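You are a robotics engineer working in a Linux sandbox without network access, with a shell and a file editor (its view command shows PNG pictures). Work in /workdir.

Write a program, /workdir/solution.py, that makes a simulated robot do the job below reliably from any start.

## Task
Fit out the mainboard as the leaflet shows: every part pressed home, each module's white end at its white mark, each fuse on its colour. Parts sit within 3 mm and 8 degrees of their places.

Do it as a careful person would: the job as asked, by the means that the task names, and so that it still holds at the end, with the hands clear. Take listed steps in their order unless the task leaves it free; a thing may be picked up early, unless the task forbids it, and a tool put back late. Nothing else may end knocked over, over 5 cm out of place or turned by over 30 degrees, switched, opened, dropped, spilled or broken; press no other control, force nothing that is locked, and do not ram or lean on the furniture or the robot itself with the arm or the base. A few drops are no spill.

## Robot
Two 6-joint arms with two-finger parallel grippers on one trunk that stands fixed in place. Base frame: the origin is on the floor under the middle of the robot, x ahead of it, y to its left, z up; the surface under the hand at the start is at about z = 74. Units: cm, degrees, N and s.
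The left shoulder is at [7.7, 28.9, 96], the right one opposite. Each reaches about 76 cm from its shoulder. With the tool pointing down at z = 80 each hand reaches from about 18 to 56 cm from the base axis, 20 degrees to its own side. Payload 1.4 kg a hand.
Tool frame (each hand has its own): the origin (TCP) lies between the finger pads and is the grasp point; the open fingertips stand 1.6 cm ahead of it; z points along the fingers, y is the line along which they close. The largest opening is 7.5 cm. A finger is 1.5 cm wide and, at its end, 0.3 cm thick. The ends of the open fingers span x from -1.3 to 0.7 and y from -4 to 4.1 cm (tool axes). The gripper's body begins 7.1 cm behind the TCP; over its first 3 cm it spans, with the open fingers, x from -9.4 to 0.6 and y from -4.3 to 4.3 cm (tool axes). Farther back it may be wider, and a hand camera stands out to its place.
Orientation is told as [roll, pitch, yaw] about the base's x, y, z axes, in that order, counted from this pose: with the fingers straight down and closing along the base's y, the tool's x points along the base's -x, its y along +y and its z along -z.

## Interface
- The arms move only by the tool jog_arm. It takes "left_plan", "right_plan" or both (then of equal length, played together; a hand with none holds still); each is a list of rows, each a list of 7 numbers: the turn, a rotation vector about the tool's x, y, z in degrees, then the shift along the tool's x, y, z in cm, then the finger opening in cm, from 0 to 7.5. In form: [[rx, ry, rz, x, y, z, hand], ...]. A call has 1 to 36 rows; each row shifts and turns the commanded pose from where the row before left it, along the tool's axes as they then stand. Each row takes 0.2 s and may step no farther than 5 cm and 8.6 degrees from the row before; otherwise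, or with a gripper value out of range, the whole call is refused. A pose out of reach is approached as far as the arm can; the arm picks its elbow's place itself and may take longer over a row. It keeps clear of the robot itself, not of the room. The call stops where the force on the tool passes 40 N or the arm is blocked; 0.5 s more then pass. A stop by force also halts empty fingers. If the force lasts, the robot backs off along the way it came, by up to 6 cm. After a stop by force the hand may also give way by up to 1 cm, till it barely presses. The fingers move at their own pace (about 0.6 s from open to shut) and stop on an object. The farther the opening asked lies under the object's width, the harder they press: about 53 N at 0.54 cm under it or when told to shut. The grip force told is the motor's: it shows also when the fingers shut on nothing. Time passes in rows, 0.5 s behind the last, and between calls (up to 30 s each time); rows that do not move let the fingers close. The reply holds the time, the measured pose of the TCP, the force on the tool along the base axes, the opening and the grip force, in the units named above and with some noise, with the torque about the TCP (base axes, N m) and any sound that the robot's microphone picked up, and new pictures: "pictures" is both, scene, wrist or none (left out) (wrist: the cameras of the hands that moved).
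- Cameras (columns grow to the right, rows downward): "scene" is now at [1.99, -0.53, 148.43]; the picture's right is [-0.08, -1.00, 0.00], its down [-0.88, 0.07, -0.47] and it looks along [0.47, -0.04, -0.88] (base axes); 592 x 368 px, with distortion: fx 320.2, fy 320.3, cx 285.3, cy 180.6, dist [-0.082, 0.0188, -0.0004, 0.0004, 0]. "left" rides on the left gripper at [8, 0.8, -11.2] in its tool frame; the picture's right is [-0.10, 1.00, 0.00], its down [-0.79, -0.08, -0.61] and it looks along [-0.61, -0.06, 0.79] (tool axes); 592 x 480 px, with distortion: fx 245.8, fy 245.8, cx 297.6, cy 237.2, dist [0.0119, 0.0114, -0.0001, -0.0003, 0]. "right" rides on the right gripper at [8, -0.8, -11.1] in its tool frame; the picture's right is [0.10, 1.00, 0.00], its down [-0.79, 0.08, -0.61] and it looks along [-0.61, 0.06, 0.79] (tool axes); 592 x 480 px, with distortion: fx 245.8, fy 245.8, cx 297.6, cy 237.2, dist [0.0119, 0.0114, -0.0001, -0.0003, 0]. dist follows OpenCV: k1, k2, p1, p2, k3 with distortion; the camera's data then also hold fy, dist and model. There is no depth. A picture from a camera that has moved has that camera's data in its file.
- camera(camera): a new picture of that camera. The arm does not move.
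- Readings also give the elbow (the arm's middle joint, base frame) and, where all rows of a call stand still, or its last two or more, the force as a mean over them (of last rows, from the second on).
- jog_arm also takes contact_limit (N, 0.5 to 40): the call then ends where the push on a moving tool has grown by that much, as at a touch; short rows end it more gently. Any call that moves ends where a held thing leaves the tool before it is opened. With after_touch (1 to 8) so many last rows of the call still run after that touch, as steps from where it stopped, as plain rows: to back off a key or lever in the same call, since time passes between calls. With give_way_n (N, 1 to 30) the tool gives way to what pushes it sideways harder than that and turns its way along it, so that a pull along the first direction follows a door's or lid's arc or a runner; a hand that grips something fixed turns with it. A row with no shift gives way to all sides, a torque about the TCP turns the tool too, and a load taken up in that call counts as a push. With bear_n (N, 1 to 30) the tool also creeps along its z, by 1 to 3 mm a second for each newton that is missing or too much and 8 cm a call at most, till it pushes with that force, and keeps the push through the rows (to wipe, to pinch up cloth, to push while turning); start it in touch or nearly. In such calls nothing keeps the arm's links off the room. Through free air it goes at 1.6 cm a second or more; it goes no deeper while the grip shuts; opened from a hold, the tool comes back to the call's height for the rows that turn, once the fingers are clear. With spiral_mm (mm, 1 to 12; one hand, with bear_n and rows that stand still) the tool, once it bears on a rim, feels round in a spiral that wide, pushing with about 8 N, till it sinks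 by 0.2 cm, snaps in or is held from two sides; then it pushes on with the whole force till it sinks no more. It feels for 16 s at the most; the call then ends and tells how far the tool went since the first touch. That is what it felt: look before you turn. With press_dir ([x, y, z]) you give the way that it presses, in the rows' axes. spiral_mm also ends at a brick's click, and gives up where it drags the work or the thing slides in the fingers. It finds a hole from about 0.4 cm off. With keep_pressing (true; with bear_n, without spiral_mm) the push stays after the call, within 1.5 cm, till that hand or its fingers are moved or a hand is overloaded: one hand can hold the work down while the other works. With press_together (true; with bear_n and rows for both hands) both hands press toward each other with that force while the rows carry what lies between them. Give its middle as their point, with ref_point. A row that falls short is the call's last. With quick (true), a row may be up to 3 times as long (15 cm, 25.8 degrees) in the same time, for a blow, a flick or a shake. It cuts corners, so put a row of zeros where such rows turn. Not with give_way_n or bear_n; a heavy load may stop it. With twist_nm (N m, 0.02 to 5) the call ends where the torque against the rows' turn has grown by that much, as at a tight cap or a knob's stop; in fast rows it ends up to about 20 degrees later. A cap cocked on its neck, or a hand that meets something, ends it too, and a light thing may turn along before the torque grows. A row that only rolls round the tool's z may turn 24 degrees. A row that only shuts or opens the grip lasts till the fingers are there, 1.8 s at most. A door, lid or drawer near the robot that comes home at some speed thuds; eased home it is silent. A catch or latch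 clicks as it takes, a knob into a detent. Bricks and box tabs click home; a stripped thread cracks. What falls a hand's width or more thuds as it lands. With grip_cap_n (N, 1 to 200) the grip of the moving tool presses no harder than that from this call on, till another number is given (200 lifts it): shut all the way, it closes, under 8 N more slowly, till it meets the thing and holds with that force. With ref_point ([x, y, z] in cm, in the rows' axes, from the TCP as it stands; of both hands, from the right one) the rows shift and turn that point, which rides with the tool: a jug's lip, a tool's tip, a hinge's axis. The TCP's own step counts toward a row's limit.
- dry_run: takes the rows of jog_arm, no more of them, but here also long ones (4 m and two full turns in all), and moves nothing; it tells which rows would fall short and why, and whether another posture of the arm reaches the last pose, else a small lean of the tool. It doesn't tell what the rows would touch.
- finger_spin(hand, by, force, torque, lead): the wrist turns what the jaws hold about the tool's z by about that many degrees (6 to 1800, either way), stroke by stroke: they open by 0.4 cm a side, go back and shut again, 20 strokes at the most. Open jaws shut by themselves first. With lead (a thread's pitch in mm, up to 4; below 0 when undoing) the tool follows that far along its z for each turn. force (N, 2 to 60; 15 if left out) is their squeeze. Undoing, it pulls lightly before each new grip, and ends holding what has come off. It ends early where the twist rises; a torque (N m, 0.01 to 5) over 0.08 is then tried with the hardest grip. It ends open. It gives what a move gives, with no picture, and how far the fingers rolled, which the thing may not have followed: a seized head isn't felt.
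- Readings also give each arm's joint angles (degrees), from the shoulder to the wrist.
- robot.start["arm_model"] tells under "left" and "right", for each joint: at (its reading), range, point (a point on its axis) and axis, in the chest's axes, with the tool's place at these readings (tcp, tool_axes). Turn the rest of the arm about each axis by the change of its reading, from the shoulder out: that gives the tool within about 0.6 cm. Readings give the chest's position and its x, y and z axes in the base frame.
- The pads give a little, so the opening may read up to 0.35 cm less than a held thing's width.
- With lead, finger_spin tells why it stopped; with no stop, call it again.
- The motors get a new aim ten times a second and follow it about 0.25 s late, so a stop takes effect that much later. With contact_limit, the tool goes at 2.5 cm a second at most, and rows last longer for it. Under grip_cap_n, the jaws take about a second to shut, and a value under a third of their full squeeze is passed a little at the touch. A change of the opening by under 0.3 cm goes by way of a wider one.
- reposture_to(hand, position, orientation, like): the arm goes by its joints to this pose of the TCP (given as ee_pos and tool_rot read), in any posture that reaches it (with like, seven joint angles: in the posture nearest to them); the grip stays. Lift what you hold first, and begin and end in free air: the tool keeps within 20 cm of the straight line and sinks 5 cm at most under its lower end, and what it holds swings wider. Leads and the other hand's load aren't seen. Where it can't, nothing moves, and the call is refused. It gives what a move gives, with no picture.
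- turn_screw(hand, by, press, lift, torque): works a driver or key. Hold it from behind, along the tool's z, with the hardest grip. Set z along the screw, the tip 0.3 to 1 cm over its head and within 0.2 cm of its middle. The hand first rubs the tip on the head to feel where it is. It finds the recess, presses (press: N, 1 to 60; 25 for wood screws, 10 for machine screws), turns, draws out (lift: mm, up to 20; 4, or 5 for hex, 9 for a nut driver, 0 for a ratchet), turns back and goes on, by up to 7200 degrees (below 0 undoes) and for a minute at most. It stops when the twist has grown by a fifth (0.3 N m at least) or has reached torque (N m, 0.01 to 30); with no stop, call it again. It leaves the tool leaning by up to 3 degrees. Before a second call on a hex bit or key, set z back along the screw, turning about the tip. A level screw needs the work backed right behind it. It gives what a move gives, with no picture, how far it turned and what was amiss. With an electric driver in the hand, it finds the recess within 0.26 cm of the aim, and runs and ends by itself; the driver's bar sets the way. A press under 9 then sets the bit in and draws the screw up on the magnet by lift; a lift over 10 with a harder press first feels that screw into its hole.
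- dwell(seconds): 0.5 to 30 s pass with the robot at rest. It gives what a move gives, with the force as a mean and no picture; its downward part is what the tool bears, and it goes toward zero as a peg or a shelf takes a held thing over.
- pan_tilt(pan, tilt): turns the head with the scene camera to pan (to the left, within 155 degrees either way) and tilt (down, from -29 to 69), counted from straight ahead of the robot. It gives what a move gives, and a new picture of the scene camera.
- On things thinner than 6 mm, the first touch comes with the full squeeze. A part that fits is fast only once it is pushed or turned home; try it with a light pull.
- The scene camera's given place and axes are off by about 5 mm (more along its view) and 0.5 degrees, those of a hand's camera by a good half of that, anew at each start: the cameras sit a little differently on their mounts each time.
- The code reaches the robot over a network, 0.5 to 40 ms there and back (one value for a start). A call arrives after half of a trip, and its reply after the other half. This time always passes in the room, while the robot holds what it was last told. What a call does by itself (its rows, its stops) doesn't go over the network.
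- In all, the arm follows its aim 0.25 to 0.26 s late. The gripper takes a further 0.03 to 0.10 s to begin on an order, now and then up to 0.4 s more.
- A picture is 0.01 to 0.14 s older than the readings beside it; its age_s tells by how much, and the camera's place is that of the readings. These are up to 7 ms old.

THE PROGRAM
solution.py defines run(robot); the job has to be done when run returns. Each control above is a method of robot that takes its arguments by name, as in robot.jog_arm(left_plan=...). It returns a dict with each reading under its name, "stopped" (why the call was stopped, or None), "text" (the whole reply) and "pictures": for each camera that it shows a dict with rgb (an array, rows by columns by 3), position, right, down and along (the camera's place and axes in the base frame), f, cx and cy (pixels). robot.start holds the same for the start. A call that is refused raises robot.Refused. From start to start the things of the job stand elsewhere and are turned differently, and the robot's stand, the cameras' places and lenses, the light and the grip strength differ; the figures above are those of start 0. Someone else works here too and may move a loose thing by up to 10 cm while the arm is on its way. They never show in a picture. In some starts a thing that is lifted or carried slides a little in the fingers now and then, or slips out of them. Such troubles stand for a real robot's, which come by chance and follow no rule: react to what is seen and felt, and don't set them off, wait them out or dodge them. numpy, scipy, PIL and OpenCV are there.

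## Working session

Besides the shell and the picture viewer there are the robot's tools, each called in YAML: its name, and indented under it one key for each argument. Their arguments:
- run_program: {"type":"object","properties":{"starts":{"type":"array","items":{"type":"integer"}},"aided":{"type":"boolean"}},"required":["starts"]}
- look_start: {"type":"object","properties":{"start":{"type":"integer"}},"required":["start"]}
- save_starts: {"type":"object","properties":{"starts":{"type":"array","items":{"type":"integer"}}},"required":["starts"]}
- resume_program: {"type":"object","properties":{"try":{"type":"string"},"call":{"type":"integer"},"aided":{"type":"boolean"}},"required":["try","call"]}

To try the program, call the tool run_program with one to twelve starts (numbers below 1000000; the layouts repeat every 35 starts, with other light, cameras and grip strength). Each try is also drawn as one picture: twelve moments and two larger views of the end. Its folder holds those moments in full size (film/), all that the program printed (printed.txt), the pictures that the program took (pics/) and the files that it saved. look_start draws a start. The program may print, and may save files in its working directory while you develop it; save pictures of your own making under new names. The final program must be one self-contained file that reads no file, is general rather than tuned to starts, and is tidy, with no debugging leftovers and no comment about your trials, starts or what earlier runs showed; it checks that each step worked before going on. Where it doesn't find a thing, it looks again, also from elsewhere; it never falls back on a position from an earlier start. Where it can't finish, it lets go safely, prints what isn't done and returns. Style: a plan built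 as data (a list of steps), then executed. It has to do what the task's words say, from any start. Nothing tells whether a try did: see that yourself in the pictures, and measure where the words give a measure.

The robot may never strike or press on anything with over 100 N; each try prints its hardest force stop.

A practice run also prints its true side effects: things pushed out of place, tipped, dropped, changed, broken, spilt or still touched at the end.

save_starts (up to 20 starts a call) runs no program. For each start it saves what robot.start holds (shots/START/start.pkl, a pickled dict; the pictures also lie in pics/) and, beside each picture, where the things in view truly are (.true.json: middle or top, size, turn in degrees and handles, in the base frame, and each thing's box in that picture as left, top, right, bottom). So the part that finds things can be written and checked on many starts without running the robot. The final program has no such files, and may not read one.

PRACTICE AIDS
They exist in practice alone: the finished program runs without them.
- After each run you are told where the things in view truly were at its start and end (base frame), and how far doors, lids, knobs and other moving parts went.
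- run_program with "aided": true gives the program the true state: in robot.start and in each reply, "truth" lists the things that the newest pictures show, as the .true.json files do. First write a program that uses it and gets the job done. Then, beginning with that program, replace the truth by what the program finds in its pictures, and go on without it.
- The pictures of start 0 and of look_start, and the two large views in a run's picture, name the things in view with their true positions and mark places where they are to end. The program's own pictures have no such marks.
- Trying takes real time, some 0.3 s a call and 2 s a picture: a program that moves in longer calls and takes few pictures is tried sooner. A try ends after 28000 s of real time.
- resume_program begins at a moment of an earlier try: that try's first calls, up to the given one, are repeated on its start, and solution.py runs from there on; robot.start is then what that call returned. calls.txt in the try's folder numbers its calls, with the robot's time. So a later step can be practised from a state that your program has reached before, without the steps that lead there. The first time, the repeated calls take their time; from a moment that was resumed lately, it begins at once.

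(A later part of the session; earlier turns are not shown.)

```bash
cd /workdir; cat src/s6_bench.py
```

```text
# ---------------------------------------------------------------------------------------- bench

def columns(places, heights):
    """The points at some heights over each of some places on the table."""
    return np.insert(places, 2, TABLE, -1)[..., None, :] + np.outer(heights, Z)


def cell(spot):
    """The index of the place nearest to a spot."""
    return tuple(((spot[:2] - Ground.CORNER) // 0.5).clip(0, np.array(Bench.PLACES.shape[:2]) - 1).astype(int))


class Bench:
    """What is known of the table and the things on it, and how to move over it."""

    LEVELS, WALL, SLOPE = np.array([0, 0.8, 1.6, 2.4, 3.2, 4.5, 6]), 28.0, 1.6
    PLACES = Ground.CORNER + 0.5 * (np.moveaxis(np.indices((180, 248)), 0, -1) + 0.5)

    def __init__(self, robot):
        self.robot, self.arms = robot, [Arm(robot, "left"), Arm(robot, "right")]
        self.board, self.rack, self.loose, self.seated = None, None, [], []
        self.extent = self.inland = np.zeros(self.PLACES.shape[:2], bool)  # the places that may be, and surely are, on the table
        self.clutter = np.zeros(self.PLACES.shape[:2], "f4")  # how high other things stand on them
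        self.busy, self.eyes = None, [np.zeros(3)]

    def fitted(self, board):
        return [(BOARD, board), *[(shape, board @ seat) for shape, seat in self.seated]]

    def things(self, but=None):
        board = [] if self.board is None else self.fitted(self.board)
        return [*board, *self.stand(), *[part.thing for part in self.loose if part is not but]]

    def ground(self, but=None):
        return Ground(self.things(but), np.where(self.clutter > 0, TABLE + self.clutter, -1000).astype("f4"))

    def way(self, arm, pose, points):
        """The poses by which a hand, with some points on it, gets to a pose over whatever lies between."""
        ground, direct, routes = self.ground(), np.array(arm.route(pose)), []
        bow = np.sin(np.linspace(0, np.pi, len(direct))).clip(0) ** 0.5
        for detour in (0, -7, 7, -14):
            route = np.array([shifted(step, X * detour * share) for step, share in zip(direct, bow)])
            swept = carry_all(route, points)
            lifts = (ground.floor(swept) + 0.5 - swept[..., 2]).max(1).clip(0)
            route[:, 2, 3] += maximum_filter1d(lifts, 7)
            routes.append((lifts.max() + 0.8 * abs(detour) + max(0, -4 - arm.ease(route).min()), route))
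        route = min(routes, key=lambda option: option[0])[1]
        P('  travel', [round(r[0], 1) for r in routes], len(route)) if routes[0][0] > 9 else 0  #D
        return [*route[:-1:2], route[-1], pose]

    def travel(self, arm, pose, grip=None, near=1.2):
        """Take a hand near to a pose, after parking the other."""
        if self.busy not in (None, arm):
            self.park(self.busy)
        self.busy = arm
        points = np.vstack([hand_points(arm.opening), *([carry(grip.held, grip.kind.shape.points)] if grip else [])])
        arm.rebase()
        for _ in range(3):
            arm.follow(arm.lead(self.way(arm, pose, points), 3 if grip else 4.8), rest=1)
            arm.rebase()
            miss = twist_between(arm.tool, pose)
            if within(miss, near, 3 * near):
                return
            P('  missed', miss)  #D
        raise Stopped(f"the {arm.side} hand fell short")

    def glide(self, arm, pose):
        """Travel to a pose to look from, for which coming near is good enough."""
        arm.opening = WIDEST
        with suppress(Stopped):
            self.travel(arm, pose, near=5)

    def free_spots(self, ground, count=14):
        """Some well spread places on the bare table, as roomy and as handy for the arms as can be had."""
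        free = self.inland & (cv2.resize(ground.layers[0], self.extent.shape[::-1], interpolation=cv2.INTER_AREA) < -999)
        room, spots = cv2.distanceTransform(free.astype("u1"), cv2.DIST_L2, 5) * 0.5, []
        merit = np.where(room > 3.2, np.minimum(room, 6) - 0.1 * norm(self.PLACES - [36, self.board[1, 3] / 2]), -np.inf)
        while len(spots) < count and merit.max() > -np.inf:
            spots.append(self.PLACES[np.unravel_index(merit.argmax(), merit.shape)])
            merit[norm(self.PLACES - spots[-1]) < 5] = -np.inf
        return spots

    def park(self, arm):
        self.busy = arm
        self.travel(arm, frame((23, 0, TABLE + 25) + 47 * arm.outward, pointing(30 * arm.outward[1], 0)), near=5)
        self.busy = None

    def outlooks(self, arm, points):
        """Safe poses for a hand to look from, and how well, from 0 to 1, each one shows each point."""
        grid = itertools.product(range(20, 64, 6), range(-12, 40, 7), (11, 18), range(-75, 76, 30), (15, 0, -15, -30), (-15, 0, 15))
        poses = np.array([frame((x, 0, TABLE + z) + y * arm.outward, pointing(*angles)) for x, y, z, *angles in grid])
        poses = poses[arm.ease(poses) > 5]
        hands = carry_all(poses, np.vstack([HAND.points, fingers(WIDEST).points]))
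        poses = poses[(hands[..., 2] > self.ground().floor(hands) + 1.5).all(1)]
        local = (points - poses[:, None, :3, 3]) @ poses[:, :3, :3]
        return poses, arm.field.sees(local, 20) * plainness(points - carry_all(poses, arm.mount[None, :3, 3]))

    def set_up(self):
        """Find the board from above, then calibrate both arms on it; give the pictures taken."""
        for arm in self.arms:
            arm.find_fingers([self.robot.start["pictures"][arm.side]])
            self.park(arm)
        for pan, tilt in ((0, 58), (15, 50), (-15, 50), (0, 67)):
            picture = self.robot.pan_tilt(pan=pan, tilt=tilt)["pictures"]["scene"]
            overview = View(picture, camera_pose(picture))
            found = locate_board(overview, frame((48, 0, TABLE)), 18, range(-12, 13, 6))
            P('overview', found.share, found.count, found.pose[:3, 3], turn_of(found.pose))  #D
            if found.share > 0.6:
                break
        else:
            raise Trouble("the board is not to be seen")
        self.board = rough = frame((*found.pose[:2, 3], TABLE), turn(Z * turn_of(found.pose)[2]))
        self.find_table(overview)
        sightings, shots = [], []
        for arm in self.arms:
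            poses, merits = self.outlooks(arm, carry(self.board, [(x, y, DECK) for x in (-6, 0, 6) for y in (-9, 0, 9)]))
            poses = poses[((merits > 0).sum(1) >= 7) & (merits.sum(1) > 2.2)]
            postures = arm.angles(poses) * [2, 2, 2, 1, 1, 0.4]
            chosen, pictures = [norm(postures - postures.mean(0)).argmin()], []
            while len(chosen) < 7:
                chosen.append(norm(postures[:, None] - postures[chosen]).min(1).argmax())
            P('calibration views', len(poses))  #D
            for pose in poses[chosen]:
                self.glide(arm, pose)
                pictures.append(arm.picture())
                shots.append((arm, arm.read, pictures[-1]))
                view = arm.view(pictures[-1], arm.read)
                found = locate_board(view, self.board, 4)
                P(arm.side, found.share, found.count, twist_between(self.board, found.pose))  #D
                if found.share > 0.6 and found.count > 150:
                    sightings.append((arm, arm.read, inverse(view.pose) @ found.pose))
                    self.board = calibrate(self.arms, rough, sightings)
            arm.find_fingers(pictures)
        self.board = calibrate(self.arms, rough, sightings)
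        overview.pose = self.board @ inverse(rough) @ overview.pose
        P('calibrated', self.board[:3, 3], turn_of(self.board), *[arm.errors[:7] for arm in self.arms])  #D
        self.find_table(overview)
        return [arm.view(picture, read) for arm, read, picture in shots]

    def find_table(self, view):
        """Mark the places on the table, and wall off those where the leaflet, leaning back, hides its far edge."""
        bare = view.shows_table(columns(self.PLACES, np.arange(0, 60, 2)), [(BOARD, self.board)])
        _, labels, stats, _ = cv2.connectedComponentsWithStats(bare[..., 0].astype("u1"))
        largest = (labels == 1 + stats[1:, cv2.CC_STAT_AREA].argmax()).astype("u1")
        table = cv2.fillConvexPoly(0 * largest, cv2.convexHull(cv2.findNonZero(largest)), 1)
        walled = (~bare.any(-1) & (self.PLACES[..., 0] > self.board[0, 3] + 8)).astype("u1")
        walled = cv2.morphologyEx(walled, cv2.MORPH_OPEN, np.ones((5, 15)))
        behind = maximum_filter1d(0.5 * walled.cumsum(0), 17, axis=1)
        self.clutter = (walled * np.minimum(1 + self.SLOPE * behind, self.WALL)).astype("f4")
        self.extent = cv2.dilate(table, np.ones((13, 13))) > cv2.dilate(walled, np.ones((5, 5)))
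        self.inland = cv2.erode(table, np.ones((5, 5))) > 0
        self.chart([view], self.extent)

    def chart(self, views, region):
        """Set how high unknown things stand: up to where the bare table shows through the air above them."""
        region = region & self.inland
        points = columns(self.PLACES[region], self.LEVELS)
        seen, clear = np.zeros((2, *points.shape[:2]))
        for view in views:
            steep = unit(points - view.eye)[..., 2] < -0.5
            seen += steep & view.sees(points)
            clear += steep & view.shows_table(points, self.things())
        empty = (clear >= np.maximum(1, 0.3 * seen)) | (self.LEVELS == self.LEVELS[-1])
        self.clutter[region] = np.where(seen[:, 0] > 0, self.LEVELS[empty.argmax(1)], self.clutter[region])

    def scan(self, points, enough):
        """Views, from new places if possible, that between them show points about `enough` well."""
        options = [(arm, *self.outlooks(arm, points)) for arm in self.arms]
        shown, chosen = np.zeros(len(points)), []
        while len(chosen) < 12:
            gains = [(np.minimum(shown + merits, enough) - shown).sum(1) * (1 if arm is self.busy else 0.9)
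                     * (0.6 + 0.08 * norm(carry_all(poses, arm.mount[None, :3, 3]) - self.eyes).min(1).clip(0, 5))
                     for arm, poses, merits in options]
            side = np.argmax([gain.max() for gain in gains])
            arm, poses, merits = options[side]
            best = gains[side].argmax()
            if gains[side][best] < 0.015 * enough * len(points):
                break
            chosen.append((arm, poses[best]))
            shown = np.minimum(shown + merits[best], enough)
            self.eyes.append(carry(poses[best], arm.mount[:3, 3]))
        P('scan', len(chosen), 'cover', np.percentile(shown / enough, [1, 5, 20, 50]))  #D
        views = []
        for arm, pose in sorted(chosen, key=lambda choice: (choice[0] is not self.busy, choice[0].side, choice[1][0, 3])):
            self.glide(arm, pose)
            views.append(arm.look())
        return views

    def survey(self, centre, radius, kinds, awry=True, views=()):
        """Find anew what lies within a radius of a point."""
        region = self.extent & (norm(self.PLACES - centre[:2]) < radius)
        stride, enough = (5, 0.8) if radius > 15 else (3, 2.4)
        views = [*views, *self.scan(columns(self.PLACES[::stride, ::stride][region[::stride, ::stride]], [1])[:, 0], enough)]
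        self.loose = [part for part in self.loose if part.kind not in kinds or not region[cell(part.middle)]]
        dump('survey', (views, [], self.board, self.extent, self.clutter, [(a.errors, a.mount, a.given_mount) for a in self.arms], centre, radius, [(s, p) for s, p in self.seated], self.rack, [(p.kind.name, p.pose) for p in self.loose]))  #D
        self.find_rack(views, region)
        self.find_parts(views, region, kinds, awry)
        self.chart(views, region)

    def find_rack(self, views, region):
        """Fit the fuse stand to the best of the white patches of about its size."""
        found = []
        for view in views:
            for _, spot, area in view.blobs([("white",)], self.fitted(self.board), TABLE + 0.5):
                if 14 < area < 55 and region[cell(spot)] and view.merit(spot) > 0.25:
                    pose, patch = frame((*spot[:2], TABLE)), Patch(view, spot + (CUBE - 0.5) * [11, 11, 1], 1.5, cells=80)
                    tries = [patch.slide(RACK, spun(pose, RACK, angle), {PAINT["black"]: 4}) for angle in range(0, 180, 6)]
                    rack = fit(RACK, max(tries, key=lambda m: m[0])[1], [view], (), [0.6, 0.6, 0.15, 0.5, 0.5, 5], (5, 3, 2, 2))
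                    found.append((rack.share * min(1, rack.count / 120) * patch.agreement(RACK, rack.pose, "white"), rack.pose))
        P('racks', np.array([q for q, _ in found]), [pose[:2, 3].round(1).tolist() for q, pose in found if q > .4][:3]); LAST['racks'] = found  #D
        best, pose = max(found, key=lambda rack: rack[0], default=(0, None))
        self.rack = pose if best > 0.4 else self.rack

    def strays(self, view, things):
        """The hue, place and merit of each patch in a view that may be a part other than some known things."""
        patches = [(hue, spot, view.merit(spot) * min(area, 1.5)) for hue, spot, area in view.blobs(HUES, things, TABLE + 1)
                   if 0.3 < area < 10 and self.extent[cell(spot)] and view.merit(spot) > 0.3]
        rings = np.reshape([spot for _, spot, _ in patches], (-1, 1, 3)) + [3 * turn(Z * angle)[0] for angle in range(0, 360, 20)]
        in_the_open = view.shows_table(rings, things).sum(1) > 0.4 * view.sees(rings).sum(1)
        return list(itertools.compress(patches, in_the_open))

    def find_parts(self, views, region, kinds, awry):
        """Add the parts of some kinds that lie in a region; with `awry` also toppled ones and those on the board."""
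        seeds, tried = [], []
        for view in views:
            board = view.mask([carry(self.board, BOARD.points)], 0)
            seeds += [(view, hue, spot, merit) for hue, spot, merit in self.strays(view, self.things_in(view) if awry else self.things())
                      if region[cell(spot)] and (awry or not view.read_off(board, view.project(spot)[0]))]
        supports = Ground([*self.fitted(self.board), *self.stand()])
        for view, hue, spot, _ in sorted(seeds, key=lambda seed: -seed[3]):
            pixel = view.project(spot)[0]
            known = [part for part in self.loose if part.kind.hue in hue
                     and cv2.pointPolygonTest(view.outline(around(*part.thing, 0.3)), pixel, False) > 0]
            if known or sum(its_hue is hue and norm(spot - its_spot) < 2 for its_hue, its_spot in tried) >= 2:
                continue
            tried.append((hue, spot))
            middle = view.on_level(pixel, supports.level(spot) + 0.7)
            witnesses = sorted((other for other in views if other is not view and other.merit(middle) > 0.2),
                               key=lambda other: -other.merit(middle + 2.4 * (CUBE - 0.5)).mean())[:3]
            leaning = supports.close_to(spot)
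            guesses = [(kind, pose) for kind in kinds if kind.hue in hue for pose in attitudes(kind, awry, leaning)]
            part = guesses and identify([view, *witnesses], middle - 0.7 * Z, guesses, self.things(), leaning)
            P('seed', spot[:2], len(guesses), len(witnesses), part and (part.kind.name, part.middle, round(part.quality, 2))); LAST.setdefault('found', []).append((view, part, self.things()))  #D
            if part and part.quality > 0.62 and all(norm(part.middle - other.middle) > 1.2 for other in self.loose):
                self.loose.append(Part(part.kind, part.pose, part.quality, awry or part.kind in FUSES.values()))

    def on_board(self, part):
        return (abs(carry(inverse(self.board), part.middle)[:2]) < BOARD.high[1] * np.array([0.7, 1])).all()

    def stand(self):
        return [] if self.rack is None else [(RACK, self.rack)]

    def things_in(self, view):
        """The known things, with the board where a view has it."""
        return [*self.fitted(self.see_board(view, self.board)), *self.stand(), *[part.thing for part in self.loose]]

    def see_board(self, view, guess, others=()):
        """The board's pose as a view has it."""
        others = [*self.fitted(guess)[1:], *others]
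        found = fit(BOARD, guess, [view], others, [0.6, 0.6, 0.6, 1, 1, 1], (10, 7, 5, 3, 2, 2))
        if found.share < 0.55 and found.count > 40:
            found = max(found, locate_board(view, guess, 1.8, others=others), key=lambda option: option.share)
        P('  board', found.share, found.count, twist_between(guess, found.pose))  #D
        return found.pose
```

```bash
cd /workdir; cat src/s7_job.py
```

```text
# ------------------------------------------------------------------------------------------ job

@dataclass(frozen=True)
class Step:
    name: str
    kind: Kind
    at: tuple  # the socket's middle on the board

    @property
    def seat(self):
        return frame((*self.at, self.kind.rim - self.kind.depth))


PLAN = [
    Step("screen module", SCREEN, (-4.2, 4.3)),
    Step("processor module", PROCESSOR, (-4.0, 8.5)),
    *[Step(f"driver module {n}", DRIVER, (1.2, y)) for n, y in enumerate(AXES_Y, 1)],
    *[Step(f"relay {n}", RELAY, (x, -0.5)) for n, x in enumerate(RELAY_X, 1)],
    *[Step(f"{colour} fuse", FUSES[colour], (-4.0, y)) for colour, y in FUSE_Y.items()],
    *[Step(f"terminal plug {n}", PLUG, (5.55, y)) for n, y in enumerate(AXES_Y, 1)],
]


def sight_slack(view, point, along, across, angle):
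    """A fit's slack that differs along the line of sight, where a picture tells least, and across it."""
    ray = unit(point - view.eye)
    slack = np.diag([across ** 2] * 3 + [angle ** 2] * 3)
    slack[:3, :3] += (along ** 2 - across ** 2) * np.outer(ray, ray)
    return slack


class Grip:
    """A part in a hand."""

    def __init__(self, arm, kind, axis, pose):
        """`axis` is the part's own axis along which the flat pads hold it square and in their middle, if any."""
        self.arm, self.kind, self.axis, self.held = arm, kind, axis, inverse(arm.tool) @ pose
        way = Y if axis is None else self.held[:3, axis] * np.sign(self.held[1, axis])
        pivot = carry(self.held, kind.grip)
        self.held = frame(pivot * [1, 0, 1], turn(np.degrees(np.cross(way, Y)))) @ frame(-pivot) @ self.held

    @property
    def pose(self):
        return self.arm.tool @ self.held

    def tool_for(self, pose):
        return pose @ inverse(self.held)

    def refit(self, view, others, along, across, angle, start=np.zeros(6)):
        """Fit the part in the hand, letting it slide and pivot between the pads, from a twist in the tool's axes."""
        shape, closing, pivot = self.kind.shape, self.arm.tool[:3, 1], frame(carry(self.held, self.kind.grip))
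        tightness = np.linalg.inv(sight_slack(view, carry(self.pose, shape.middle), along, across, angle))
        tightness[:3, :3] += np.outer(closing, closing) / 0.04 ** 2
        tightness[3:, 3:] += (np.eye(3) - np.outer(closing, closing)) / 0.4 ** 2
        pose = self.arm.tool @ pivot @ nudge(start) @ inverse(pivot) @ self.held
        return fit(shape, pose, [view], others, np.linalg.inv(tightness), (4, 3, 2, 2))

    def feel(self):
        """Make sure that the fingers' opening suits the part."""
        if self.arm.gap < 0.25:
            raise Trouble(f"the {self.kind.name} is not in the hand")
        if self.axis is not None and not -0.5 < self.arm.gap - self.kind.widths[self.axis] < 0.45:
            raise Trouble(f"the {self.kind.name} is not square in the fingers")

    def check(self, view, others, fresh=False):
        """Follow the part if it has moved in the fingers, as it may well have if the grip is `fresh`."""
        kind, small = self.kind, self.kind in FUSES.values()
        self.feel()
        if self.axis is None:
            return
        poses = [self.refit(view, others, *slack).pose for slack in ((0.002, 0.004, 0.1), (0.15 if fresh else 0.05, 0.25, 2))]
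        merits = [judge(view, kind, pose, others) + bonus for pose, bonus in zip(poses, (0 if fresh else 0.07, 0))]
        if max(merits) < 0.5:
            ray = unit(carry(self.pose, kind.grip) - view.eye) @ self.arm.tool[:3, :3]
            for slide, angle in itertools.product((-0.7, -0.35, 0, 0.35, 0.7), (0,) if small else (-14, 0, 14)):
                start = np.r_[slide * unit(np.cross(ray, Y)), Y * angle]
                poses.append(self.refit(view, others, 0.08 if small else 0.2, 0.25, 2 if small else 6, start).pose)
                merits.append(judge(view, kind, poses[-1], others) - (0.18 if angle else 0.12))
        P('  held', np.array(merits[:2]), max(merits), np.argmax(merits), twist_between(self.held, inverse(self.arm.tool) @ poses[np.argmax(merits)]), 'gap', self.arm.gap)  #D
        self.held = inverse(self.arm.tool) @ poses[np.argmax(merits)]


class Job(Bench):
    """Moves the parts from the table into their sockets."""

    def __init__(self, robot):
        super().__init__(robot)
        self.grip, self.move = None, None
        self.site = None      # where the hand is at work
        self.upset = False    # whether something has gone wrong there
        self.plugged = False  # whether the next socket may hold its part

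    def wanted(self):
        return [kind for kind in KINDS if any(step.kind is kind for step in PLAN[len(self.seated):])]

    def lacks(self, kind):
        """Whether fewer parts of a kind are known to lie about than are still needed."""
        return sum(part.kind is kind for part in self.loose) < sum(step.kind is kind for step in PLAN[len(self.seated):])

    def recognise(self, view, part):
        """Bring a part's pose up to date from a close view; tell whether it lies much as was thought."""
        kind, before, others = part.kind, part.pose, self.things(part)
        supports = Ground([*self.fitted(self.board), *self.stand()])
        leaning, spot = part.awry and supports.close_to(part.middle), np.r_[part.middle[:2], foot(*part.thing)]
        guesses = [(kind, pose) for pose in [shifted(before, -spot), *attitudes(kind, part.awry, leaning)]]
        found = identify([view], spot, guesses, others, leaning, 2)
        P('hover', found and found.quality, found and twist_between(before, found.pose), LAST['options']); snap(G, view, [(found or part).thing], 'hover'); dump('hover', (kind.name, view, self.busy.tool, self.busy.gap, (found or part).pose, others))  #D
        if not found or found.quality < 0.58:
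            self.loose.remove(part)
            raise Trouble(f"the {kind.name} is no longer where it was")
        part.pose = max(lookalikes(kind, found.pose), key=lambda pose: np.trace(inverse(before) @ pose))
        return norm(turn_of(inverse(before) @ part.pose)) < 9

    def make_sure_of_room(self, view, spot):
        """Raise the alarm if a part has turned up near a spot."""
        ground = self.ground()
        for _, stray, _ in self.strays(view, self.things()):
            if norm(stray - spot) < 5.5 and not ground.close_to(stray):
                self.clutter[cell(stray)] = 2.4
                raise Trouble("something new lies in the way")

    def take(self, move):
        """Pick a part up, unless it turns out to lie so that another hold may suit it better."""
        arm, style, part, kind = move.arm, move.style, move.part, move.part.kind
        shape, holds, self.site = kind.shape, HOLDS[kind], part.middle
        width = kind.widths[holds.axes[move.hold]]

        def target():
            return style.aim(part) @ holds.tools[move.hold]

        def tips_at(height):
            return shifted(target(), Z * (height - carry(target(), FINGERTIPS)[:, 2].min()))

        def look():
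            view = arm.look()
            poses = [part.pose, Patch(view, around(*part.thing, 0.2), 0.9, others).slide(*part.thing)[1]]
            poses = [fit(shape, pose, [view], others, sight_slack(view, part.middle, 0.3, 0.3, 1.5), (5, 3, 2, 2)).pose for pose in poses]
            merits = [judge(view, kind, pose, others) for pose in poses]
            old = part.pose  #D
            part.pose = poses[int(merits[1] > merits[0] + 0.03)]
            P('look', np.array(merits), twist_between(old, part.pose), 'tips over foot', carry(arm.tool, FINGERTIPS)[:, 2].min() - foot(*part.thing), 'F', arm.lift, 'off', twist_between(target(), arm.tool)); snap(G, view, [part.thing], 'look'); dump('look', (kind.name, view, arm.tool, arm.gap, part.pose, others))  #D
            if max(merits) < 0.35:
                raise Trouble(f"the {kind.name} is not between the fingers")
            return twist_between(target(), arm.tool)

        arm.opening = min(width + 2 * style.clearance(kind) + 1.8, WIDEST)
        self.travel(arm, above(target(), 5.5))
        view = arm.look()
        if not self.recognise(view, part):
            return
        self.make_sure_of_room(view, part.middle)
        arm.opening, others = min(width + 2 * style.clearance(kind), WIDEST), self.things(part)
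        for _ in range(3):
            arm.move(tips_at(carry(part.pose, shape.points)[:, 2].max() + 0.5), pace=1)
            off = look()
            arm.rebase()
            if norm(off[:2]) < 0.6 * style.play:
                break
        tips = carry(target(), FINGERTIPS)[:, 2]
        if tips.min() < foot(*part.thing) + 0.25:
            for _ in range(3):
                arm.press(tips_at(foot(*part.thing) - 0.1), FINGERTIPS[tips.argmin()], [2, 4], rise=1.5)
                if norm(look()[:2]) < 0.25:
                    break
                arm.move(tips_at(foot(*part.thing) + 1.5))
                arm.rebase()
            else:
                arm.press(tips_at(foot(*part.thing) - 0.1), FINGERTIPS[tips.argmin()], [2, 4], rise=1.5)
            arm.move()
        else:
            arm.move(shifted(target(), Z * 0.1), pace=0.4)
            for _ in range(3):
                if -0.2 < twist_between(target(), arm.tool)[2] < 0.15:
                    break
                arm.rebase()
                arm.move(target(), pace=0.3)
            if twist_between(target(), arm.tool)[2] > 0.5:
                raise Trouble(f"the fingers do not get down beside the {kind.name}")
            look()
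        self.loose.remove(part)
        grip, opening = Grip(arm, kind, None if style.skew else holds.axes[move.hold], part.pose), arm.opening
        arm.set_opening(0)
        try:
            grip.feel()
        except Trouble:
            arm.set_opening(opening)
            raise
        self.grip = grip
        arm.rebase()
        arm.move(shifted(arm.tool, Z * 2), above(arm.tool, 3), pace=1)
        view = arm.look()
        self.grip.check(view, others, fresh=True)
        snap(G, view, [(shape, self.grip.pose)], 'held'); dump('held', (kind.name, view, arm.tool, arm.gap, self.grip.pose, others))  #D

    def let_go(self):
        arm, self.grip = self.grip.arm, None
        with suppress(Stopped):
            arm.move()
        arm.set_opening(arm.gap + 2 * RELEASE_PLAY + 0.1)
        arm.rebase()
        arm.move(shifted(arm.tool, Z * 3), pace=0.9)

    def set_down(self, pose, wary=True):
        """Put the held part on the table."""
        grip, arm, kind, self.site = self.grip, self.grip.arm, self.grip.kind, pose[:3, 3]
        self.travel(arm, grip.tool_for(shifted(pose, Z * 3)), grip)
        if wary:
            view = arm.look()
            grip.check(view, self.things())
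            view.covered |= view.mask([around(kind.shape, grip.pose, 0.3)], 3)
            self.make_sure_of_room(view, pose[:3, 3])
        underside = (*carry(pose, kind.shape.middle)[:2], TABLE)
        arm.press(grip.tool_for(shifted(pose, -Z * 0.3)), carry(grip.held @ inverse(pose), underside), [2, 4], rise=1.5)
        P('set down', arm.lift, twist_between(pose, grip.pose))  #D
        self.loose.insert(0, Part(kind, shifted(pose, (grip.pose - pose)[:3, 3] * [1, 1, 0]), awry=not upright(pose)))
        self.let_go()

    def unload(self):
        """Put the held part down wherever that is easiest."""
        grip, ground = self.grip, self.ground()
        stops = stopovers(RESTS[grip.kind], self.free_spots(ground))
        tools = grip.tool_for(stops)
        costs = awkwardness(tools, grip.arm.gap + 1.2, [grip.arm], ground)[0] + 20 * ~natural(tools) - stops[:, 2, 2]
        costs += 3 * (TABLE - carry_all(tools, FINGERTIPS)[..., 2].min(1)).clip(0) + 0.03 * norm(tools[:, :3, 3] - grip.arm.tool[:3, 3])
        self.set_down(stops[costs.argmin()], wary=False)

    def gauge(self, seat, guess):
        """The board as seen from here, how far the held part is from its seat, and the line of sight to it."""
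        grip, arm, kind = self.grip, self.grip.arm, self.grip.kind
        view = arm.look()
        seen = self.see_board(view, guess, [(kind.shape, grip.pose)])
        grip.check(view, self.fitted(seen))
        off = twist_between(seat, inverse(seen) @ grip.pose)
        P('gauge', 'off', off, 'F', arm.lift, true_near(carry(grip.pose, kind.shape.middle))); snap(G, view, [(kind.shape, grip.pose), (BOARD, seen)], 'gauge'); dump('gauge', (kind.name, view, arm.tool, arm.gap, grip.pose, self.fitted(seen), seat))  #D
        return seen, off, unit(carry(grip.pose, kind.shape.middle) - view.eye) @ seen[:3, :3]

    def plug_in(self, seat):
        """Line the held part up over its socket, push it in and let go; `seat` is its pose on the board."""
        grip, arm, kind, bias = self.grip, self.grip.arm, self.grip.kind, np.zeros(6)

        def goal(height):
            return grip.tool_for(board @ frame(seat[:3, 3] + probe + bias[:3] + Z * height, turn(bias[3:]) @ seat[:3, :3]))

        def nearest(off, ray, low, high):
            """The least distance from the socket's axis, between two heights, that the picture allows."""
            places = off[:3] + np.linspace(-0.3, 0.3, 13)[:, None] * ray
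            return np.hypot(norm(places[:, :2]), places[:, 2] - places[:, 2].clip(low, high)).min()

        self.site = carry(self.board, seat[:3, 3])
        self.travel(arm, grip.tool_for(self.board @ shifted(seat, Z * (kind.depth + 2))), grip)
        board = self.gauge(seat, self.board)[0]
        unsure = unit(np.cross(arm.tool[:3, 1] @ board[:3, :3], Z))
        probes = itertools.cycle(np.outer([0, 0.15, -0.15, 0.28, -0.28], unsure))
        probe, ground, self.plugged = next(probes), self.ground(), True
        for attempt in range(12):
            if arm.ease(goal(0)) < -4 or not ground.room(carry(goal(0.3), np.vstack([HAND.points, HAND.edge_points]))):
                raise Trouble(f"the {kind.name} sits too badly in the fingers")
            home, point = goal(0), grip.held[:3, 3]
            arm.press(shifted(home, Z * (kind.depth - 0.15)), point, np.linspace(0.5, 5, 10), rise=2.2, stir=0.3, twist=1)
            seen, off, ray = self.gauge(seat, board)
            off[:3] -= probe
            on_rim = off[2] > kind.depth - 0.35
            if nearest(off, ray, 0.15, kind.depth + 0.05) < 0.17:
                to_hand = inverse(arm.tool) @ shifted(seen, Z * 0.25)
                arm.push(shifted(home, Z * (kind.depth - 0.3)), point)
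                seen, pushed, its_ray = self.gauge(seat, arm.tool @ to_hand)
                P('PUSHED', kind.name, 'try', attempt, 'sink', off[2] - pushed[2], 'z', pushed[2], 'near', nearest(pushed, its_ray, -0.1, 0.3))  #D
                if off[2] - pushed[2] > 0.2 and nearest(pushed, its_ray, -0.1, 0.3) < 0.15 + norm(probe):
                    break
                probe = next(probes) if on_rim and norm(off[:2]) < 0.12 else probe
            off[:3] += ray * np.clip((on_rim * kind.depth - off[2]) / ray[2], -0.3, 0.3)
            gain = max(0.5, 0.85 - 0.1 * attempt) if on_rim else min(0.45, 0.35 / norm(off[:2]))
            bias -= off * [gain, gain, 0, 0.5, 0.5, 0.5]
        else:
            raise Trouble(f"the {kind.name} does not enter its socket")
        with suppress(Stopped):
            arm.press(home, point, [10, 0])
        self.let_go()

    def inspect(self, kind, seat):
        """The part at a seat as it appears from two sides, or None."""
        arm, pose, others = self.busy, self.board @ seat, self.fitted(self.board)
        corners, middle = around(kind.shape, pose, 0.8), carry(pose, kind.shape.middle)
        views = [view for view in [arm.look()] if view.merit(middle) > 0.1 and view.sees(around(kind.shape, pose, 0)).mean() > 0.7]
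        poses, merits = self.outlooks(arm, corners)
        sights = unit(carry_all(poses, arm.mount[None, :3, 3])[:, 0] - middle)
        while len(views) < 2:
            parallax = norm(np.cross(sights, unit(views[0].eye - middle))).clip(0, 0.65) if views else 0.65
            self.glide(arm, poses[(merits.min(1) * parallax - 0.001 * norm(arm.angles(poses) - arm.angles(arm.tool))).argmax()])
            views.append(arm.look())
        for view in views:
            view.pose = self.board @ inverse(self.see_board(view, self.board, [(kind.shape, pose)])) @ view.pose
        rough = identify(views, pose[:3, 3], [(kind, shifted(pose, -pose[:3, 3]))], others, True, 1.0)
        poses = [fit(kind.shape, start, views, others, [0.3, 0.3, 0.3, 3, 3, 3], (3, 2, 2)).pose
                 for start in [pose, shifted(pose, Z * 0.3), *([rough.pose] if rough else [])]]
        parts = [Part(kind, pose, np.mean([judge(view, kind, pose, others) for view in views]), True) for pose in poses]
        part = max(parts, key=lambda part: part.quality)
        P('seated?', kind.name, np.array([p.quality for p in parts]), twist_between(self.board @ seat @ frame(kind.shape.middle), part.pose @ frame(kind.shape.middle)), true_near(part.middle)); [snap(G, view, [part.thing, *others], 'seated') for view in views]; dump('seated', (kind.name, views, self.board, part.pose, others, seat))  #D
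        return part if part.quality > 0.42 else None

    def press_home(self, part):
        """Push on the top of a plugged part with the shut fingertips."""
        over = np.r_[part.kind.grip[:2], 5]
        top, options = carry(part.pose, over - Z * part.kind.shape.cast(over, -Z[None])[0]), []
        for yaw, tilt in itertools.product(range(-40, 41, 20), range(-40, 21, 10)):
            tip = FINGERTIPS.mean(0) if tilt == 0 else min(FINGERTIPS, key=lambda tip: pointing(yaw, tilt)[2] @ tip)
            options.append((frame(top, pointing(yaw, tilt)) @ frame(-tip), tip))
        costs = awkwardness(np.array([tool for tool, _ in options]), 0, self.arms, self.ground())
        side, best = np.unravel_index((costs - [[0.3 * (arm is self.busy)] for arm in self.arms]).argmin(), costs.shape)
        if np.isinf(costs[side, best]):
            return
        arm, (tool, tip) = self.arms[side], options[best]
        arm.opening = 0
        self.travel(arm, shifted(tool, Z * 2.5))
        seen = self.see_board(arm.look(), self.board, [part.thing])
        tool = seen @ inverse(self.board) @ shifted(tool, -Z * 0.15)
        for _ in range(5):
            arm.press(tool, tip, [1, 2, 4], rise=2)
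            seen = self.see_board(arm.look(), seen, [part.thing])
            off = carry(self.board @ inverse(seen) @ arm.tool, tip) - top
            P('pressing', off)  #D
            if norm(off[:2]) < 0.25:
                arm.push(tool, tip)
                break
            tool = shifted(tool, off * [-0.7, -0.7, 0])
        arm.move(shifted(tool, Z * 4))

    def make_fast(self, step):
        """Press a step's part until it is home; if it will not go, it counts as loose again."""
        kind, centre = step.kind, frame(step.kind.shape.middle)
        self.site = carry(self.board, step.seat[:3, 3])
        for attempt in range(3):
            part = self.inspect(kind, step.seat) or self.inspect(kind, step.seat)
            if not part:
                self.plugged = False
                raise Trouble(f"the {kind.name} is not in its socket")
            off = twist_between(self.board @ step.seat @ centre, part.pose @ centre)
            if attempt == 2 or off[2] < 0.12 + 0.03 * attempt and norm(off[3:]) < 5.5 or not within(off * [1, 1, 0, 1, 1, 1], 0.3, 14):
                break
            self.press_home(part)
        self.plugged = False
        self.loose = [other for other in self.loose if norm(other.middle - part.middle) > 1.2]
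        if within(off, 0.23, 7):
            self.seated.append((kind.shape, step.seat))
        else:
            print(f"{step.name}: it sits wrongly")
            P('!!!!! sits wrongly', off)  #D
            self.loose.append(part)

    def choose(self, step, penalties):
        """The best next move for a step, or None; a part that lies on the board goes first."""
        moves = []
        for part in self.loose:
            if part.kind is step.kind:
                ground = self.ground(part)
                moves.append(plan_move(part, self.board @ step.seat, self.arms, ground, self.free_spots(ground), penalties))
        return min(filter(None, moves), default=None,
                   key=lambda move: move.cost + 100 * max(0, 0.7 - move.part.quality) - 50 * self.on_board(move.part))

    def advance(self, step, penalties):
        """Bring a part that suits a step one move nearer to its socket, or else look for one."""
        self.move = move = self.choose(step, penalties)
        if not move:
            places = [part.middle for part in self.loose if part.kind is step.kind]
            self.survey(*((places[0], 6, self.wanted()) if places else (self.board[:3, 3], 50, [step.kind])))
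            self.plugged = not any(part.kind is step.kind for part in self.loose)
            return
        T = move.part.pose @ HOLDS[step.kind].tools[move.hold]; P('=====', step.name, move.arm.side, 'axis', HOLDS[step.kind].axes[move.hold], 'tilt', np.degrees(np.arctan2(T[2, 0], -T[2, 2])), move.part.middle, move.part.quality, (move.style.play, move.style.skew), 'cost', move.cost, 'stop', None if move.stop is None else move.stop[:2, 3])  #D
        self.take(move)
        if self.grip and move.stop is not None:
            self.set_down(move.stop @ inverse(move.style.aim(move.part)) @ move.part.pose)
        elif self.grip:
            self.plug_in(inverse(self.board) @ move.seat)

    def recover(self, step):
        """Free the working hand, and look anew at the place where things went wrong."""
        arm = self.busy
        if carry(arm.tool, FINGERTIPS)[:, 2].min() < TABLE + 5.5:
            with suppress(Stopped):
                arm.move(shifted(arm.tool, Z * 3), above(arm.tool, 4), pace=1)
        if self.grip and arm.gap > 0.3:
            self.plugged = False
            self.unload()
        self.grip = None
        if not self.plugged:
            self.survey(self.site, 12, self.wanted())
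            if self.lacks(step.kind):
                self.survey(self.board[:3, 3], 50, [step.kind])
        self.upset = False

    def do(self, step):
        """Work on a step until its part is seen to be home."""
        penalties, done = np.zeros((len(self.arms), len(HOLDS[step.kind].tools))), len(self.seated)
        for _ in range(24):
            try:
                if self.upset:
                    self.recover(step)
                elif self.plugged:
                    self.make_fast(step)
                else:
                    self.advance(step, penalties)
            except Trouble as trouble:
                print(f"{step.name}: {trouble}")
                P('!!!!!', step.name, trouble)  #D
                if self.move and not self.upset:
                    penalties[self.arms.index(self.move.arm)] += HOLDS[step.kind].like(self.move.hold)
                self.upset = True
            if len(self.seated) > done:
                return
        raise Trouble(f"giving up on the {step.name}")

    def withdraw(self):
        """Put down whatever is still held and take both hands clear of the work."""
        with suppress(Trouble):
            if self.grip:
                self.unload()
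        with suppress(Trouble):
            if self.busy:
                self.park(self.busy)


def run(robot):
    robot = Rec(robot)  #D
    job = Job(robot)
    try:
        views = job.set_up()
        job.survey(job.board[:3, 3], 36, KINDS, False, views)
        for step in PLAN:
            job.do(step)
    except (Trouble, robot.Refused) as trouble:
        print(trouble)
    job.withdraw()
    missing = [step.name for step in PLAN[len(job.seated):]]
    print("Not done: " + ", ".join(missing) if missing else "The mainboard is fitted out.")
```

```bash
cd /workdir; cat a3.py a2.py; cat dbg.py build.py ed.py; cat st.py tr.py tools.py sn.py
```

```text
from tools import *
from scipy.special import expit
from scipy.ndimage import gaussian_filter
import re,sys
class Touch:
    STEPS = np.linspace(-0.72, 0.72, 49)

    def __init__(self, kind, ray, closing):
        self.kind, self.thin = kind, kind in FUSES.values()
        self.errors = self.STEPS[:, None, None] * ray + self.STEPS[:, None] * unit(np.cross(closing, Z))
        self.odds = np.outer(*[(1 + (self.STEPS / spread) ** 2 / 4) ** -2.5 for spread in (0.14, 0.08 if self.thin else 0.04)])
        self.astray = 0

    def weigh(self, off, pushed):
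        x, y, z = np.moveaxis(off[:3] + self.errors, -1, 0)
        rim, ledge = self.kind.depth + 0.03 - 0.03 * pushed, 0.35 if self.thin else 2 if self.kind is PLUG else 0.25
        funnel = 0.06 + 0.1 * ((z - rim + 0.25) / 0.2).clip(0, 1)
        def inside(r): return expit((r - abs(x)) / 0.025) * expit((r - abs(y)) / 0.025)
        usual = 0 if pushed else rim - 0.2
        entered = inside(funnel) * (0.16 / funnel) * (4 * np.exp(-0.5 * ((z - usual) / 0.08) ** 2) + 0.7 * ((z > 0) & (z < rim - 0.05 - 0.1 * pushed)))
        over = expit((ledge + 0.05 - abs(y)) / 0.03)
        resting = (1 - 0.9 * inside(0.12)) * over * 8 * np.exp(-0.5 * ((z - rim) / 0.05) ** 2)
        beside = expit((abs(y) - ledge) / 0.03) * (1.5 * np.exp(-0.5 * ((z + 0.05) / 0.15) ** 2) + 0.3 * (z < rim))
        odds = gaussian_filter(self.odds, (0.5, self.thin * (1 + 2.5 * pushed + 4 * self.astray) + 0.5))
        cases = odds * np.array([entered, resting, beside, np.full_like(z, 0.02)])
        cases /= cases.sum()
        self.odds = cases.sum(0)
        self.entered, _, self.astray, _ = cases.sum((1, 2))
        return cases.sum((1, 2)), self.errors[np.unravel_index(gaussian_filter(self.odds, 1.5).argmax(), self.odds.shape)]
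if __name__=='__main__':
    EP=pickle.load(open('PK.pkl','rb')); bad=0; n=0; errs=[]
    for e in EP:
        k=KN[e['kind']]; T=Touch(k,e['obs'][1]['ray'],e['obs'][1]['closing']); out=''; flag=False
        if not e['final'] or e['final'][0].split()[-1]!=e['kind'].split()[-1] or 'fuse' in e['kind'] and e['final'][0]!=e['kind']: continue
        for o in e['obs'][1:]:
            p,err=T.weigh(o['off'],o['pushed']); t=np.array(o['true'][1])-e['final'][1]
            if norm(t)>2: continue
            isin=t[2]<k.depth-0.08 and abs(t[0])<.15 and abs(t[1])<.15
            wrong=(p[0]>.7)!=isin if o['pushed'] else (isin and t[2]<k.depth-.15 and p[0]<.2)
            n+=1; bad+=wrong; flag|=wrong
            errs.append((e['kind'],*(o['off'][:3]+err-t),*(o['off'][:3]-t),p[1]))
            out+=' %s(%d %d %d|%d %d %d in%d)%s'%('P' if o['pushed'] else '',*np.round(100*o['off'][:3]),*np.round(10*t),round(100*p[0]),'!!' if wrong else '')
        if flag: print(e['run'],e['call'],e['kind'],e['tag'],out[:700])
    print(n,bad)
    for g in['driver','relay','proc|screen','plug','fuse']:
        a=np.array([x[1:] for x in errs if re.search(g,x[0]) and x[-1]>.5]); print(g,len(a),'rms after',np.sqrt((a[:,:3]**2).mean(0)),'raw',np.sqrt((a[:,3:6]**2).mean(0)))
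# collect peck sequences with truth -> PK.pkl
from tools import *
import glob,re,sys
EP=[]
for d in sorted(glob.glob('runs/031_start*')):
    L=open(d+'/out.txt').read().split('\n'); ep=None; final={}
    for l in L:
        if '=====' in l:
            m=re.search(r'\[(\d+)\] ===== (.*) (left|right) axis (\d) tilt (\S+)',l); ep=dict(run=d[5:],call=int(m[1]),step=m[2],tag=f'{m[3][0].upper()}{"xy"[int(m[4])]}{float(m[5]):.0f}',obs=[]); EP.append(ep)
        m=re.search(r'\[(\d+)\] gauge off \[(.*?)\] F (\S+) (\(.*\))',l)
        if m:
            name,v,tool,gap,pose,others,seat=undump(f'{d}/snap/{int(m[1]):04d}_gauge.pkl'); B=others[0][1]; k=KN[name]
            ep['kind']=name; ep['obs'].append(dict(call=int(m[1]),off=np.array(m[2].split(),float),F=float(m[3]),true=eval(m[4]),ray=unit(carry(pose,k.shape.middle)-v.eye)@B[:3,:3],closing=tool[:3,1]@B[:3,:3],pushed=False))
        if 'PUSHED' in l: ep['obs'][-1]['pushed']=True
        m=re.search(r'seated\? .* (\(.*\))$',l)
        if m and ep: 
            t=eval(m[1]); final[ep['step']]=t
    for e in EP:
        if e['run']==d[5:]: e['final']=final.get(e['step'])
EP=[e for e in EP if e['obs']]
pickle.dump(EP,open('PK.pkl','wb')); print(len(EP))
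import numpy as np,pickle,cv2,os,time,sys
np.set_printoptions(precision=2,suppress=True,linewidth=220)
OUT=None; N=[0]; T0=time.time(); LAST={}; SN=[0]; ON=[False]
def P(*a):
    global OUT
    if not ON[0]: return
    if OUT is None: OUT=open('out.txt','a')
    print(f'[{N[0]}]',*[f'{x:.2f}' if isinstance(x,(float,np.floating)) else x for x in a],file=OUT,flush=True)
class Rec:
    def __init__(s,r):
        s.r=r; s.start=r.start; s.Refused=r.Refused; s.f=open('log.txt','a'); LAST.update(r.start); ON[0]=True; N[0]=0; SN[0]=0
        global OUT; OUT=None
        os.makedirs('snap',exist_ok=True)
    def __getattr__(s,name):
        def call(**k):
            t=time.time(); r=getattr(s.r,name)(**k); N[0]+=1; LAST.update(r)
            h='left' if 'left_plan' in k or k.get('camera')=='left' else 'right'
            extra=[l for l in r['text'].split('\n') if l.split(':')[0] not in r and 'allow a turn' not in l]
            pl=k.get(h+'_plan'); o={a:b for a,b in k.items() if 'plan' not in a and a!='pictures'}
            if name=='jog_arm': print(N[0],h[0],len(pl),np.sum(pl,0)[:6],'g%.2f'%pl[-1][6],o,'->',r[h+'_ee_pos'],r[h+'_tool_rot'],'F',r[h+'_ft_force'],'g',r[h+'_finger_gap'],r[h+'_finger_force'],r['stopped'],'t',r['time'],'%.1fs'%(time.time()-t),extra,file=s.f,flush=True)
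            else: print(N[0],name,o,'t',r.get('time'),'%.1fs'%(time.time()-t),file=s.f,flush=True)
            if name=='jog_arm' and (o or r['stopped'] or extra): P('   call',o,r['stopped'],extra,'F',r[h+'_ft_force'])
            return r
        return call
def snap(G,v,things,txt='',half=None,n=300):
    if not ON[0]: return
    shape,pose=things[0]; c,z=v.project(G['carry'](pose,shape.middle)); h=half or max(shape.radius*1.6,3.0)*v.f/z; S=n/2/h
    M=np.array([[S,0,n/2-S*c[0]],[0,S,n/2-S*c[1]]]); im=cv2.warpAffine(v.rgb,M,(n,n),flags=cv2.INTER_CUBIC); im=((np.clip(im,0,255)/255)**.7*255).astype('u1')[:,:,::-1].copy()
    for i,(shape,pose) in enumerate(things):
        e=G['find_edges'](v,shape,pose,things[:i]+things[i+1:],2)
        for u,o,w in zip(v.project(G['carry'](pose,shape.edge_points[e.index]))[0],e.offset,e.weight):
            p=M@[*u,1]; cv2.circle(im,(int(p[0]*8),int(p[1]*8)),5,(0,255,0) if w>0 and abs(o)<.7 else (255,0,255),-1,cv2.LINE_AA,3)
    if v.own_hand: im=im[::-1,::-1].copy()
    txt=f'{N[0]} {txt}'; cv2.putText(im,txt,(2,13),0,.42,(0,0,0),3); cv2.putText(im,txt,(2,13),0,.42,(255,255,255),1)
    SN[0]+=1; cv2.imwrite(f'snap/{N[0]:04d}_{SN[0]:03d}.png',im)
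def dump(name,obj):
    if not ON[0]: return
    def enc(o):
        t=type(o).__name__
        if t=='View': return dict(view=1,rgb=cv2.imencode('.png',np.clip(o.rgb*.8+.5,0,255).astype('u1'))[1],pose=o.pose,f=o.f,centre=o.centre,size=o.size,own_hand=enc(o.own_hand),covered=np.packbits(o.covered))
        if t=='Shape': return dict(shape=1,paints=o.paints,corners=o.corners)
        if t in('list','tuple'): return [enc(x) for x in o]
        return o
    pickle.dump(enc(obj),open(f'snap/{N[0]:04d}_{name}.pkl','wb'))
def true_near(p):
    T=LAST.get('truth') or []
    if not T: return None
    t=min(T,key=lambda t:np.linalg.norm(np.array(t['centre'])-p)); return t['name'],t['centre'],t['yaw'],t['tilt']
import glob,sys,re
s=''.join(open(f).read() for f in sorted(glob.glob('/workdir/src/s[0-9]_*.py'))).rstrip()+'\n'
open('/workdir/sol.py','w').write(s)
if len(sys.argv)>1:
    if sys.argv[1]=='final': s=''.join(l for l in s.splitlines(True) if not l.rstrip().endswith('#D'))
    elif sys.argv[1]!='dev': s+=open(sys.argv[1]).read()
    open('/workdir/solution.py','w').write(s)
def sub(f,a,b,n=1):
    f='/workdir/src/'+{'1':'s1_geom','2':'s2_shapes','3':'s3_vision','4':'s4_arm','5':'s5_plan','6':'s6_bench','7':'s7_job'}[str(f)]+'.py'
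    s=open(f).read(); assert s.count(a)>=1,(f,a); open(f,'w').write(s.replace(a,b,n))
def swap(f,start,end,new):
    f='/workdir/src/'+{'1':'s1_geom','2':'s2_shapes','3':'s3_vision','4':'s4_arm','5':'s5_plan','6':'s6_bench','7':'s7_job'}[str(f)]+'.py'
    s=open(f).read(); i=s.index(start); j=s.index(end,i+1) if end else len(s); open(f,'w').write(s[:i]+new+s[j:])
import sys,glob,re
for d in sorted(glob.glob(f'/workdir/runs/{sys.argv[1]}_start*'),key=lambda d:int(d.split('start')[1])):
    L=open(d+'/out.txt').read().split('\n')
    T=[l for l in L if '!!!!!' in l]
    print(d.split('/')[-1],'calls',L[-2].split()[0],'moves',sum('=====' in l for l in L),'pecks',sum('gauge off' in l for l in L),'pushes',sum('PUSHED' in l for l in L),'inspections',sum('seated?' in l for l in L),'troubles',len(T))
    for l in T[:int(sys.argv[2]) if len(sys.argv)>2 else 6]: print('    ',l[:150].replace('!!!!! ',''))
import re,sys
run=sys.argv[1]; pat=sys.argv[2] if len(sys.argv)>2 else ''
import glob
for d in sorted(glob.glob(f'/workdir/runs/{run}*' if 'start' not in run else f'/workdir/runs/{run}'),key=lambda d:int(d.split('start')[1])):
    L=open(d+'/out.txt').read().split('\n'); o=''
    for l in L:
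        if '=====' in l:
            m=re.search(r'\[(\d+)\] ===== (.*) (left|right) axis (\d) tilt (\S+)',l); o+=f'\n[{m[1]}] {m[2]} {m[3][0].upper()}{"xy"[int(m[4])]}{float(m[5]):.0f}: '
        m=re.search(r'gauge off \[(.*?)\] F (\S+) (.*)',l)
        if m:
            v=[float(x) for x in m.group(1).split()]
            if v[2]<1.6: o+='(%d %d %d)'%tuple(round(100*x) for x in v[:3])
        if 'PUSHED' in l: o+='P '
        if 'seated?' in l: o+='S'
        if '!!!' in l: o+='!!'
    print(d.split('/')[-1]); print('\n'.join(x for x in o.split('\n') if '(' in x and re.search(pat,x)))
from sol import *
import pickle,json,time
from mont import mont
from kin import rpy
np.set_printoptions(precision=2,suppress=True,linewidth=200)
def campose(c): return frame(c['position'],squared_up(np.array([c['right'],c['down'],c['along']]).T))
def show(v,shape,pose,others=(),n=230,half=None,R=2,txt=''):
    e=find_edges(v,shape,pose,others,R); c,z=v.project(carry(pose,shape.middle)); h=half or shape.radius*1.4*v.f/z; S=n/2/h
    M=np.array([[S,0,n/2-S*c[0]],[0,S,n/2-S*c[1]]]); im=cv2.warpAffine(v.rgb,M,(n,n),flags=cv2.INTER_CUBIC); im=((np.clip(im,0,255)/255)**.7*255).astype('u1')[:,:,::-1].copy()
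    for u,o,w in zip(v.project(carry(pose,shape.edge_points[e.index]))[0],e.offset,e.weight):
        p=M@[*u,1]; cv2.circle(im,(int(p[0]*8),int(p[1]*8)),6,(0,255,0) if w>0 and abs(o)<.7 else (255,0,255),-1,cv2.LINE_AA,3)
    if v.own_hand: im=im[::-1,::-1].copy()
    cv2.putText(im,txt,(2,13),0,.42,(0,0,0),3); cv2.putText(im,txt,(2,13),0,.42,(255,255,255),1); return im
def truth(s):
    T={}
    for c in['scene','left','right']:
        for t in json.load(open(f'/workdir/shots/{s}/pics/000_{c}.true.json'))['things']: T[tuple(t['centre'])]=t
    return list(T.values())
KN={k.name:k for k in KINDS}; KN['blue relay']=RELAY

SH={}
def undump(f):
    def dec(o):
        if isinstance(o,dict) and 'view' in o:
            v=View.__new__(View); v.rgb=cv2.imdecode(o['rgb'],1).astype('f4')/.8; v.pose,v.f,v.centre,v.size=o['pose'],o['f'],o['centre'],o['size']
            v.own_hand=dec(o['own_hand']); v.covered=np.unpackbits(o['covered']).reshape(v.rgb.shape[:2])>0; return v
        if isinstance(o,dict) and 'shape' in o:
            if len(o['paints'])==len(BOARD.paints): return BOARD
            k=o['corners'].tobytes()+o['paints'].tobytes()
            if k not in SH: SH[k]=Shape(list(zip(o['paints'],o['corners'])),2)
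            return SH[k]
        if isinstance(o,list): return [dec(x) for x in o]
        return o
    return dec(pickle.load(open(f,'rb')))
def bench(run):
    s=int(run.split('start')[1]); import glob
    class R: start=pickle.load(open(f'/workdir/shots/{s%35}/start.pkl','rb'))
    job=Job(R); views,more,job.board,job.extent,job.clutter,A=undump(sorted(glob.glob(f'/workdir/runs/{run}/snap/*survey.pkl'))[0])
    for a,x in zip(job.arms,A): a.errors,a.mount,a.given_mount=x
    return job,views,more
def pic(v): 
    im=np.clip(v.rgb,0,255).astype('u1')[:,:,::-1].copy(); return im[::-1,::-1].copy() if v.own_hand else im
def hmap(job):
    im=cv2.applyColorMap((np.sqrt(job.clutter/16)*255).astype('u1'),cv2.COLORMAP_JET); im[~job.extent]=0; return cv2.resize(im[::-1,::-1],None,fx=3,fy=3,interpolation=cv2.INTER_NEAREST)
def rebal(vs):
    for v in vs: v.balance()
def bench2(run,k=0):
    s=int(run.split('start')[1]); import glob
    class R: start=pickle.load(open(f'/workdir/shots/{s%35}/start.pkl','rb'))
    job=Job(R); views,_,job.board,job.extent,job.clutter,A,c,r,job.seated,job.rack,L=undump(sorted(glob.glob(f'/workdir/runs/{run}/snap/*survey.pkl'))[k])
    job.loose=[Part(KN[n],p) for n,p in L]; job.inland=job.extent
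    for a,x in zip(job.arms,A): a.errors,a.mount,a.given_mount=x
    return job,views,np.array(c),r
import sys,glob,cv2,numpy as np
from mont import mont
run=sys.argv[1]; ims=[]; size=250
for a in sys.argv[2:]:
    if a.startswith('s='): size=int(a[2:]); continue
    lo,hi=(map(int,a.split('-')) if '-' in a else (int(a),)*2)
    ims+=[f for f in sorted(glob.glob(f'runs/{run}/snap/*.png')) if lo<=int(f.split('/')[-1][:4])<=hi]
mont([cv2.resize(cv2.imread(f),(size,size),interpolation=cv2.INTER_AREA) for f in ims],'v/a.png',1500//size)
```

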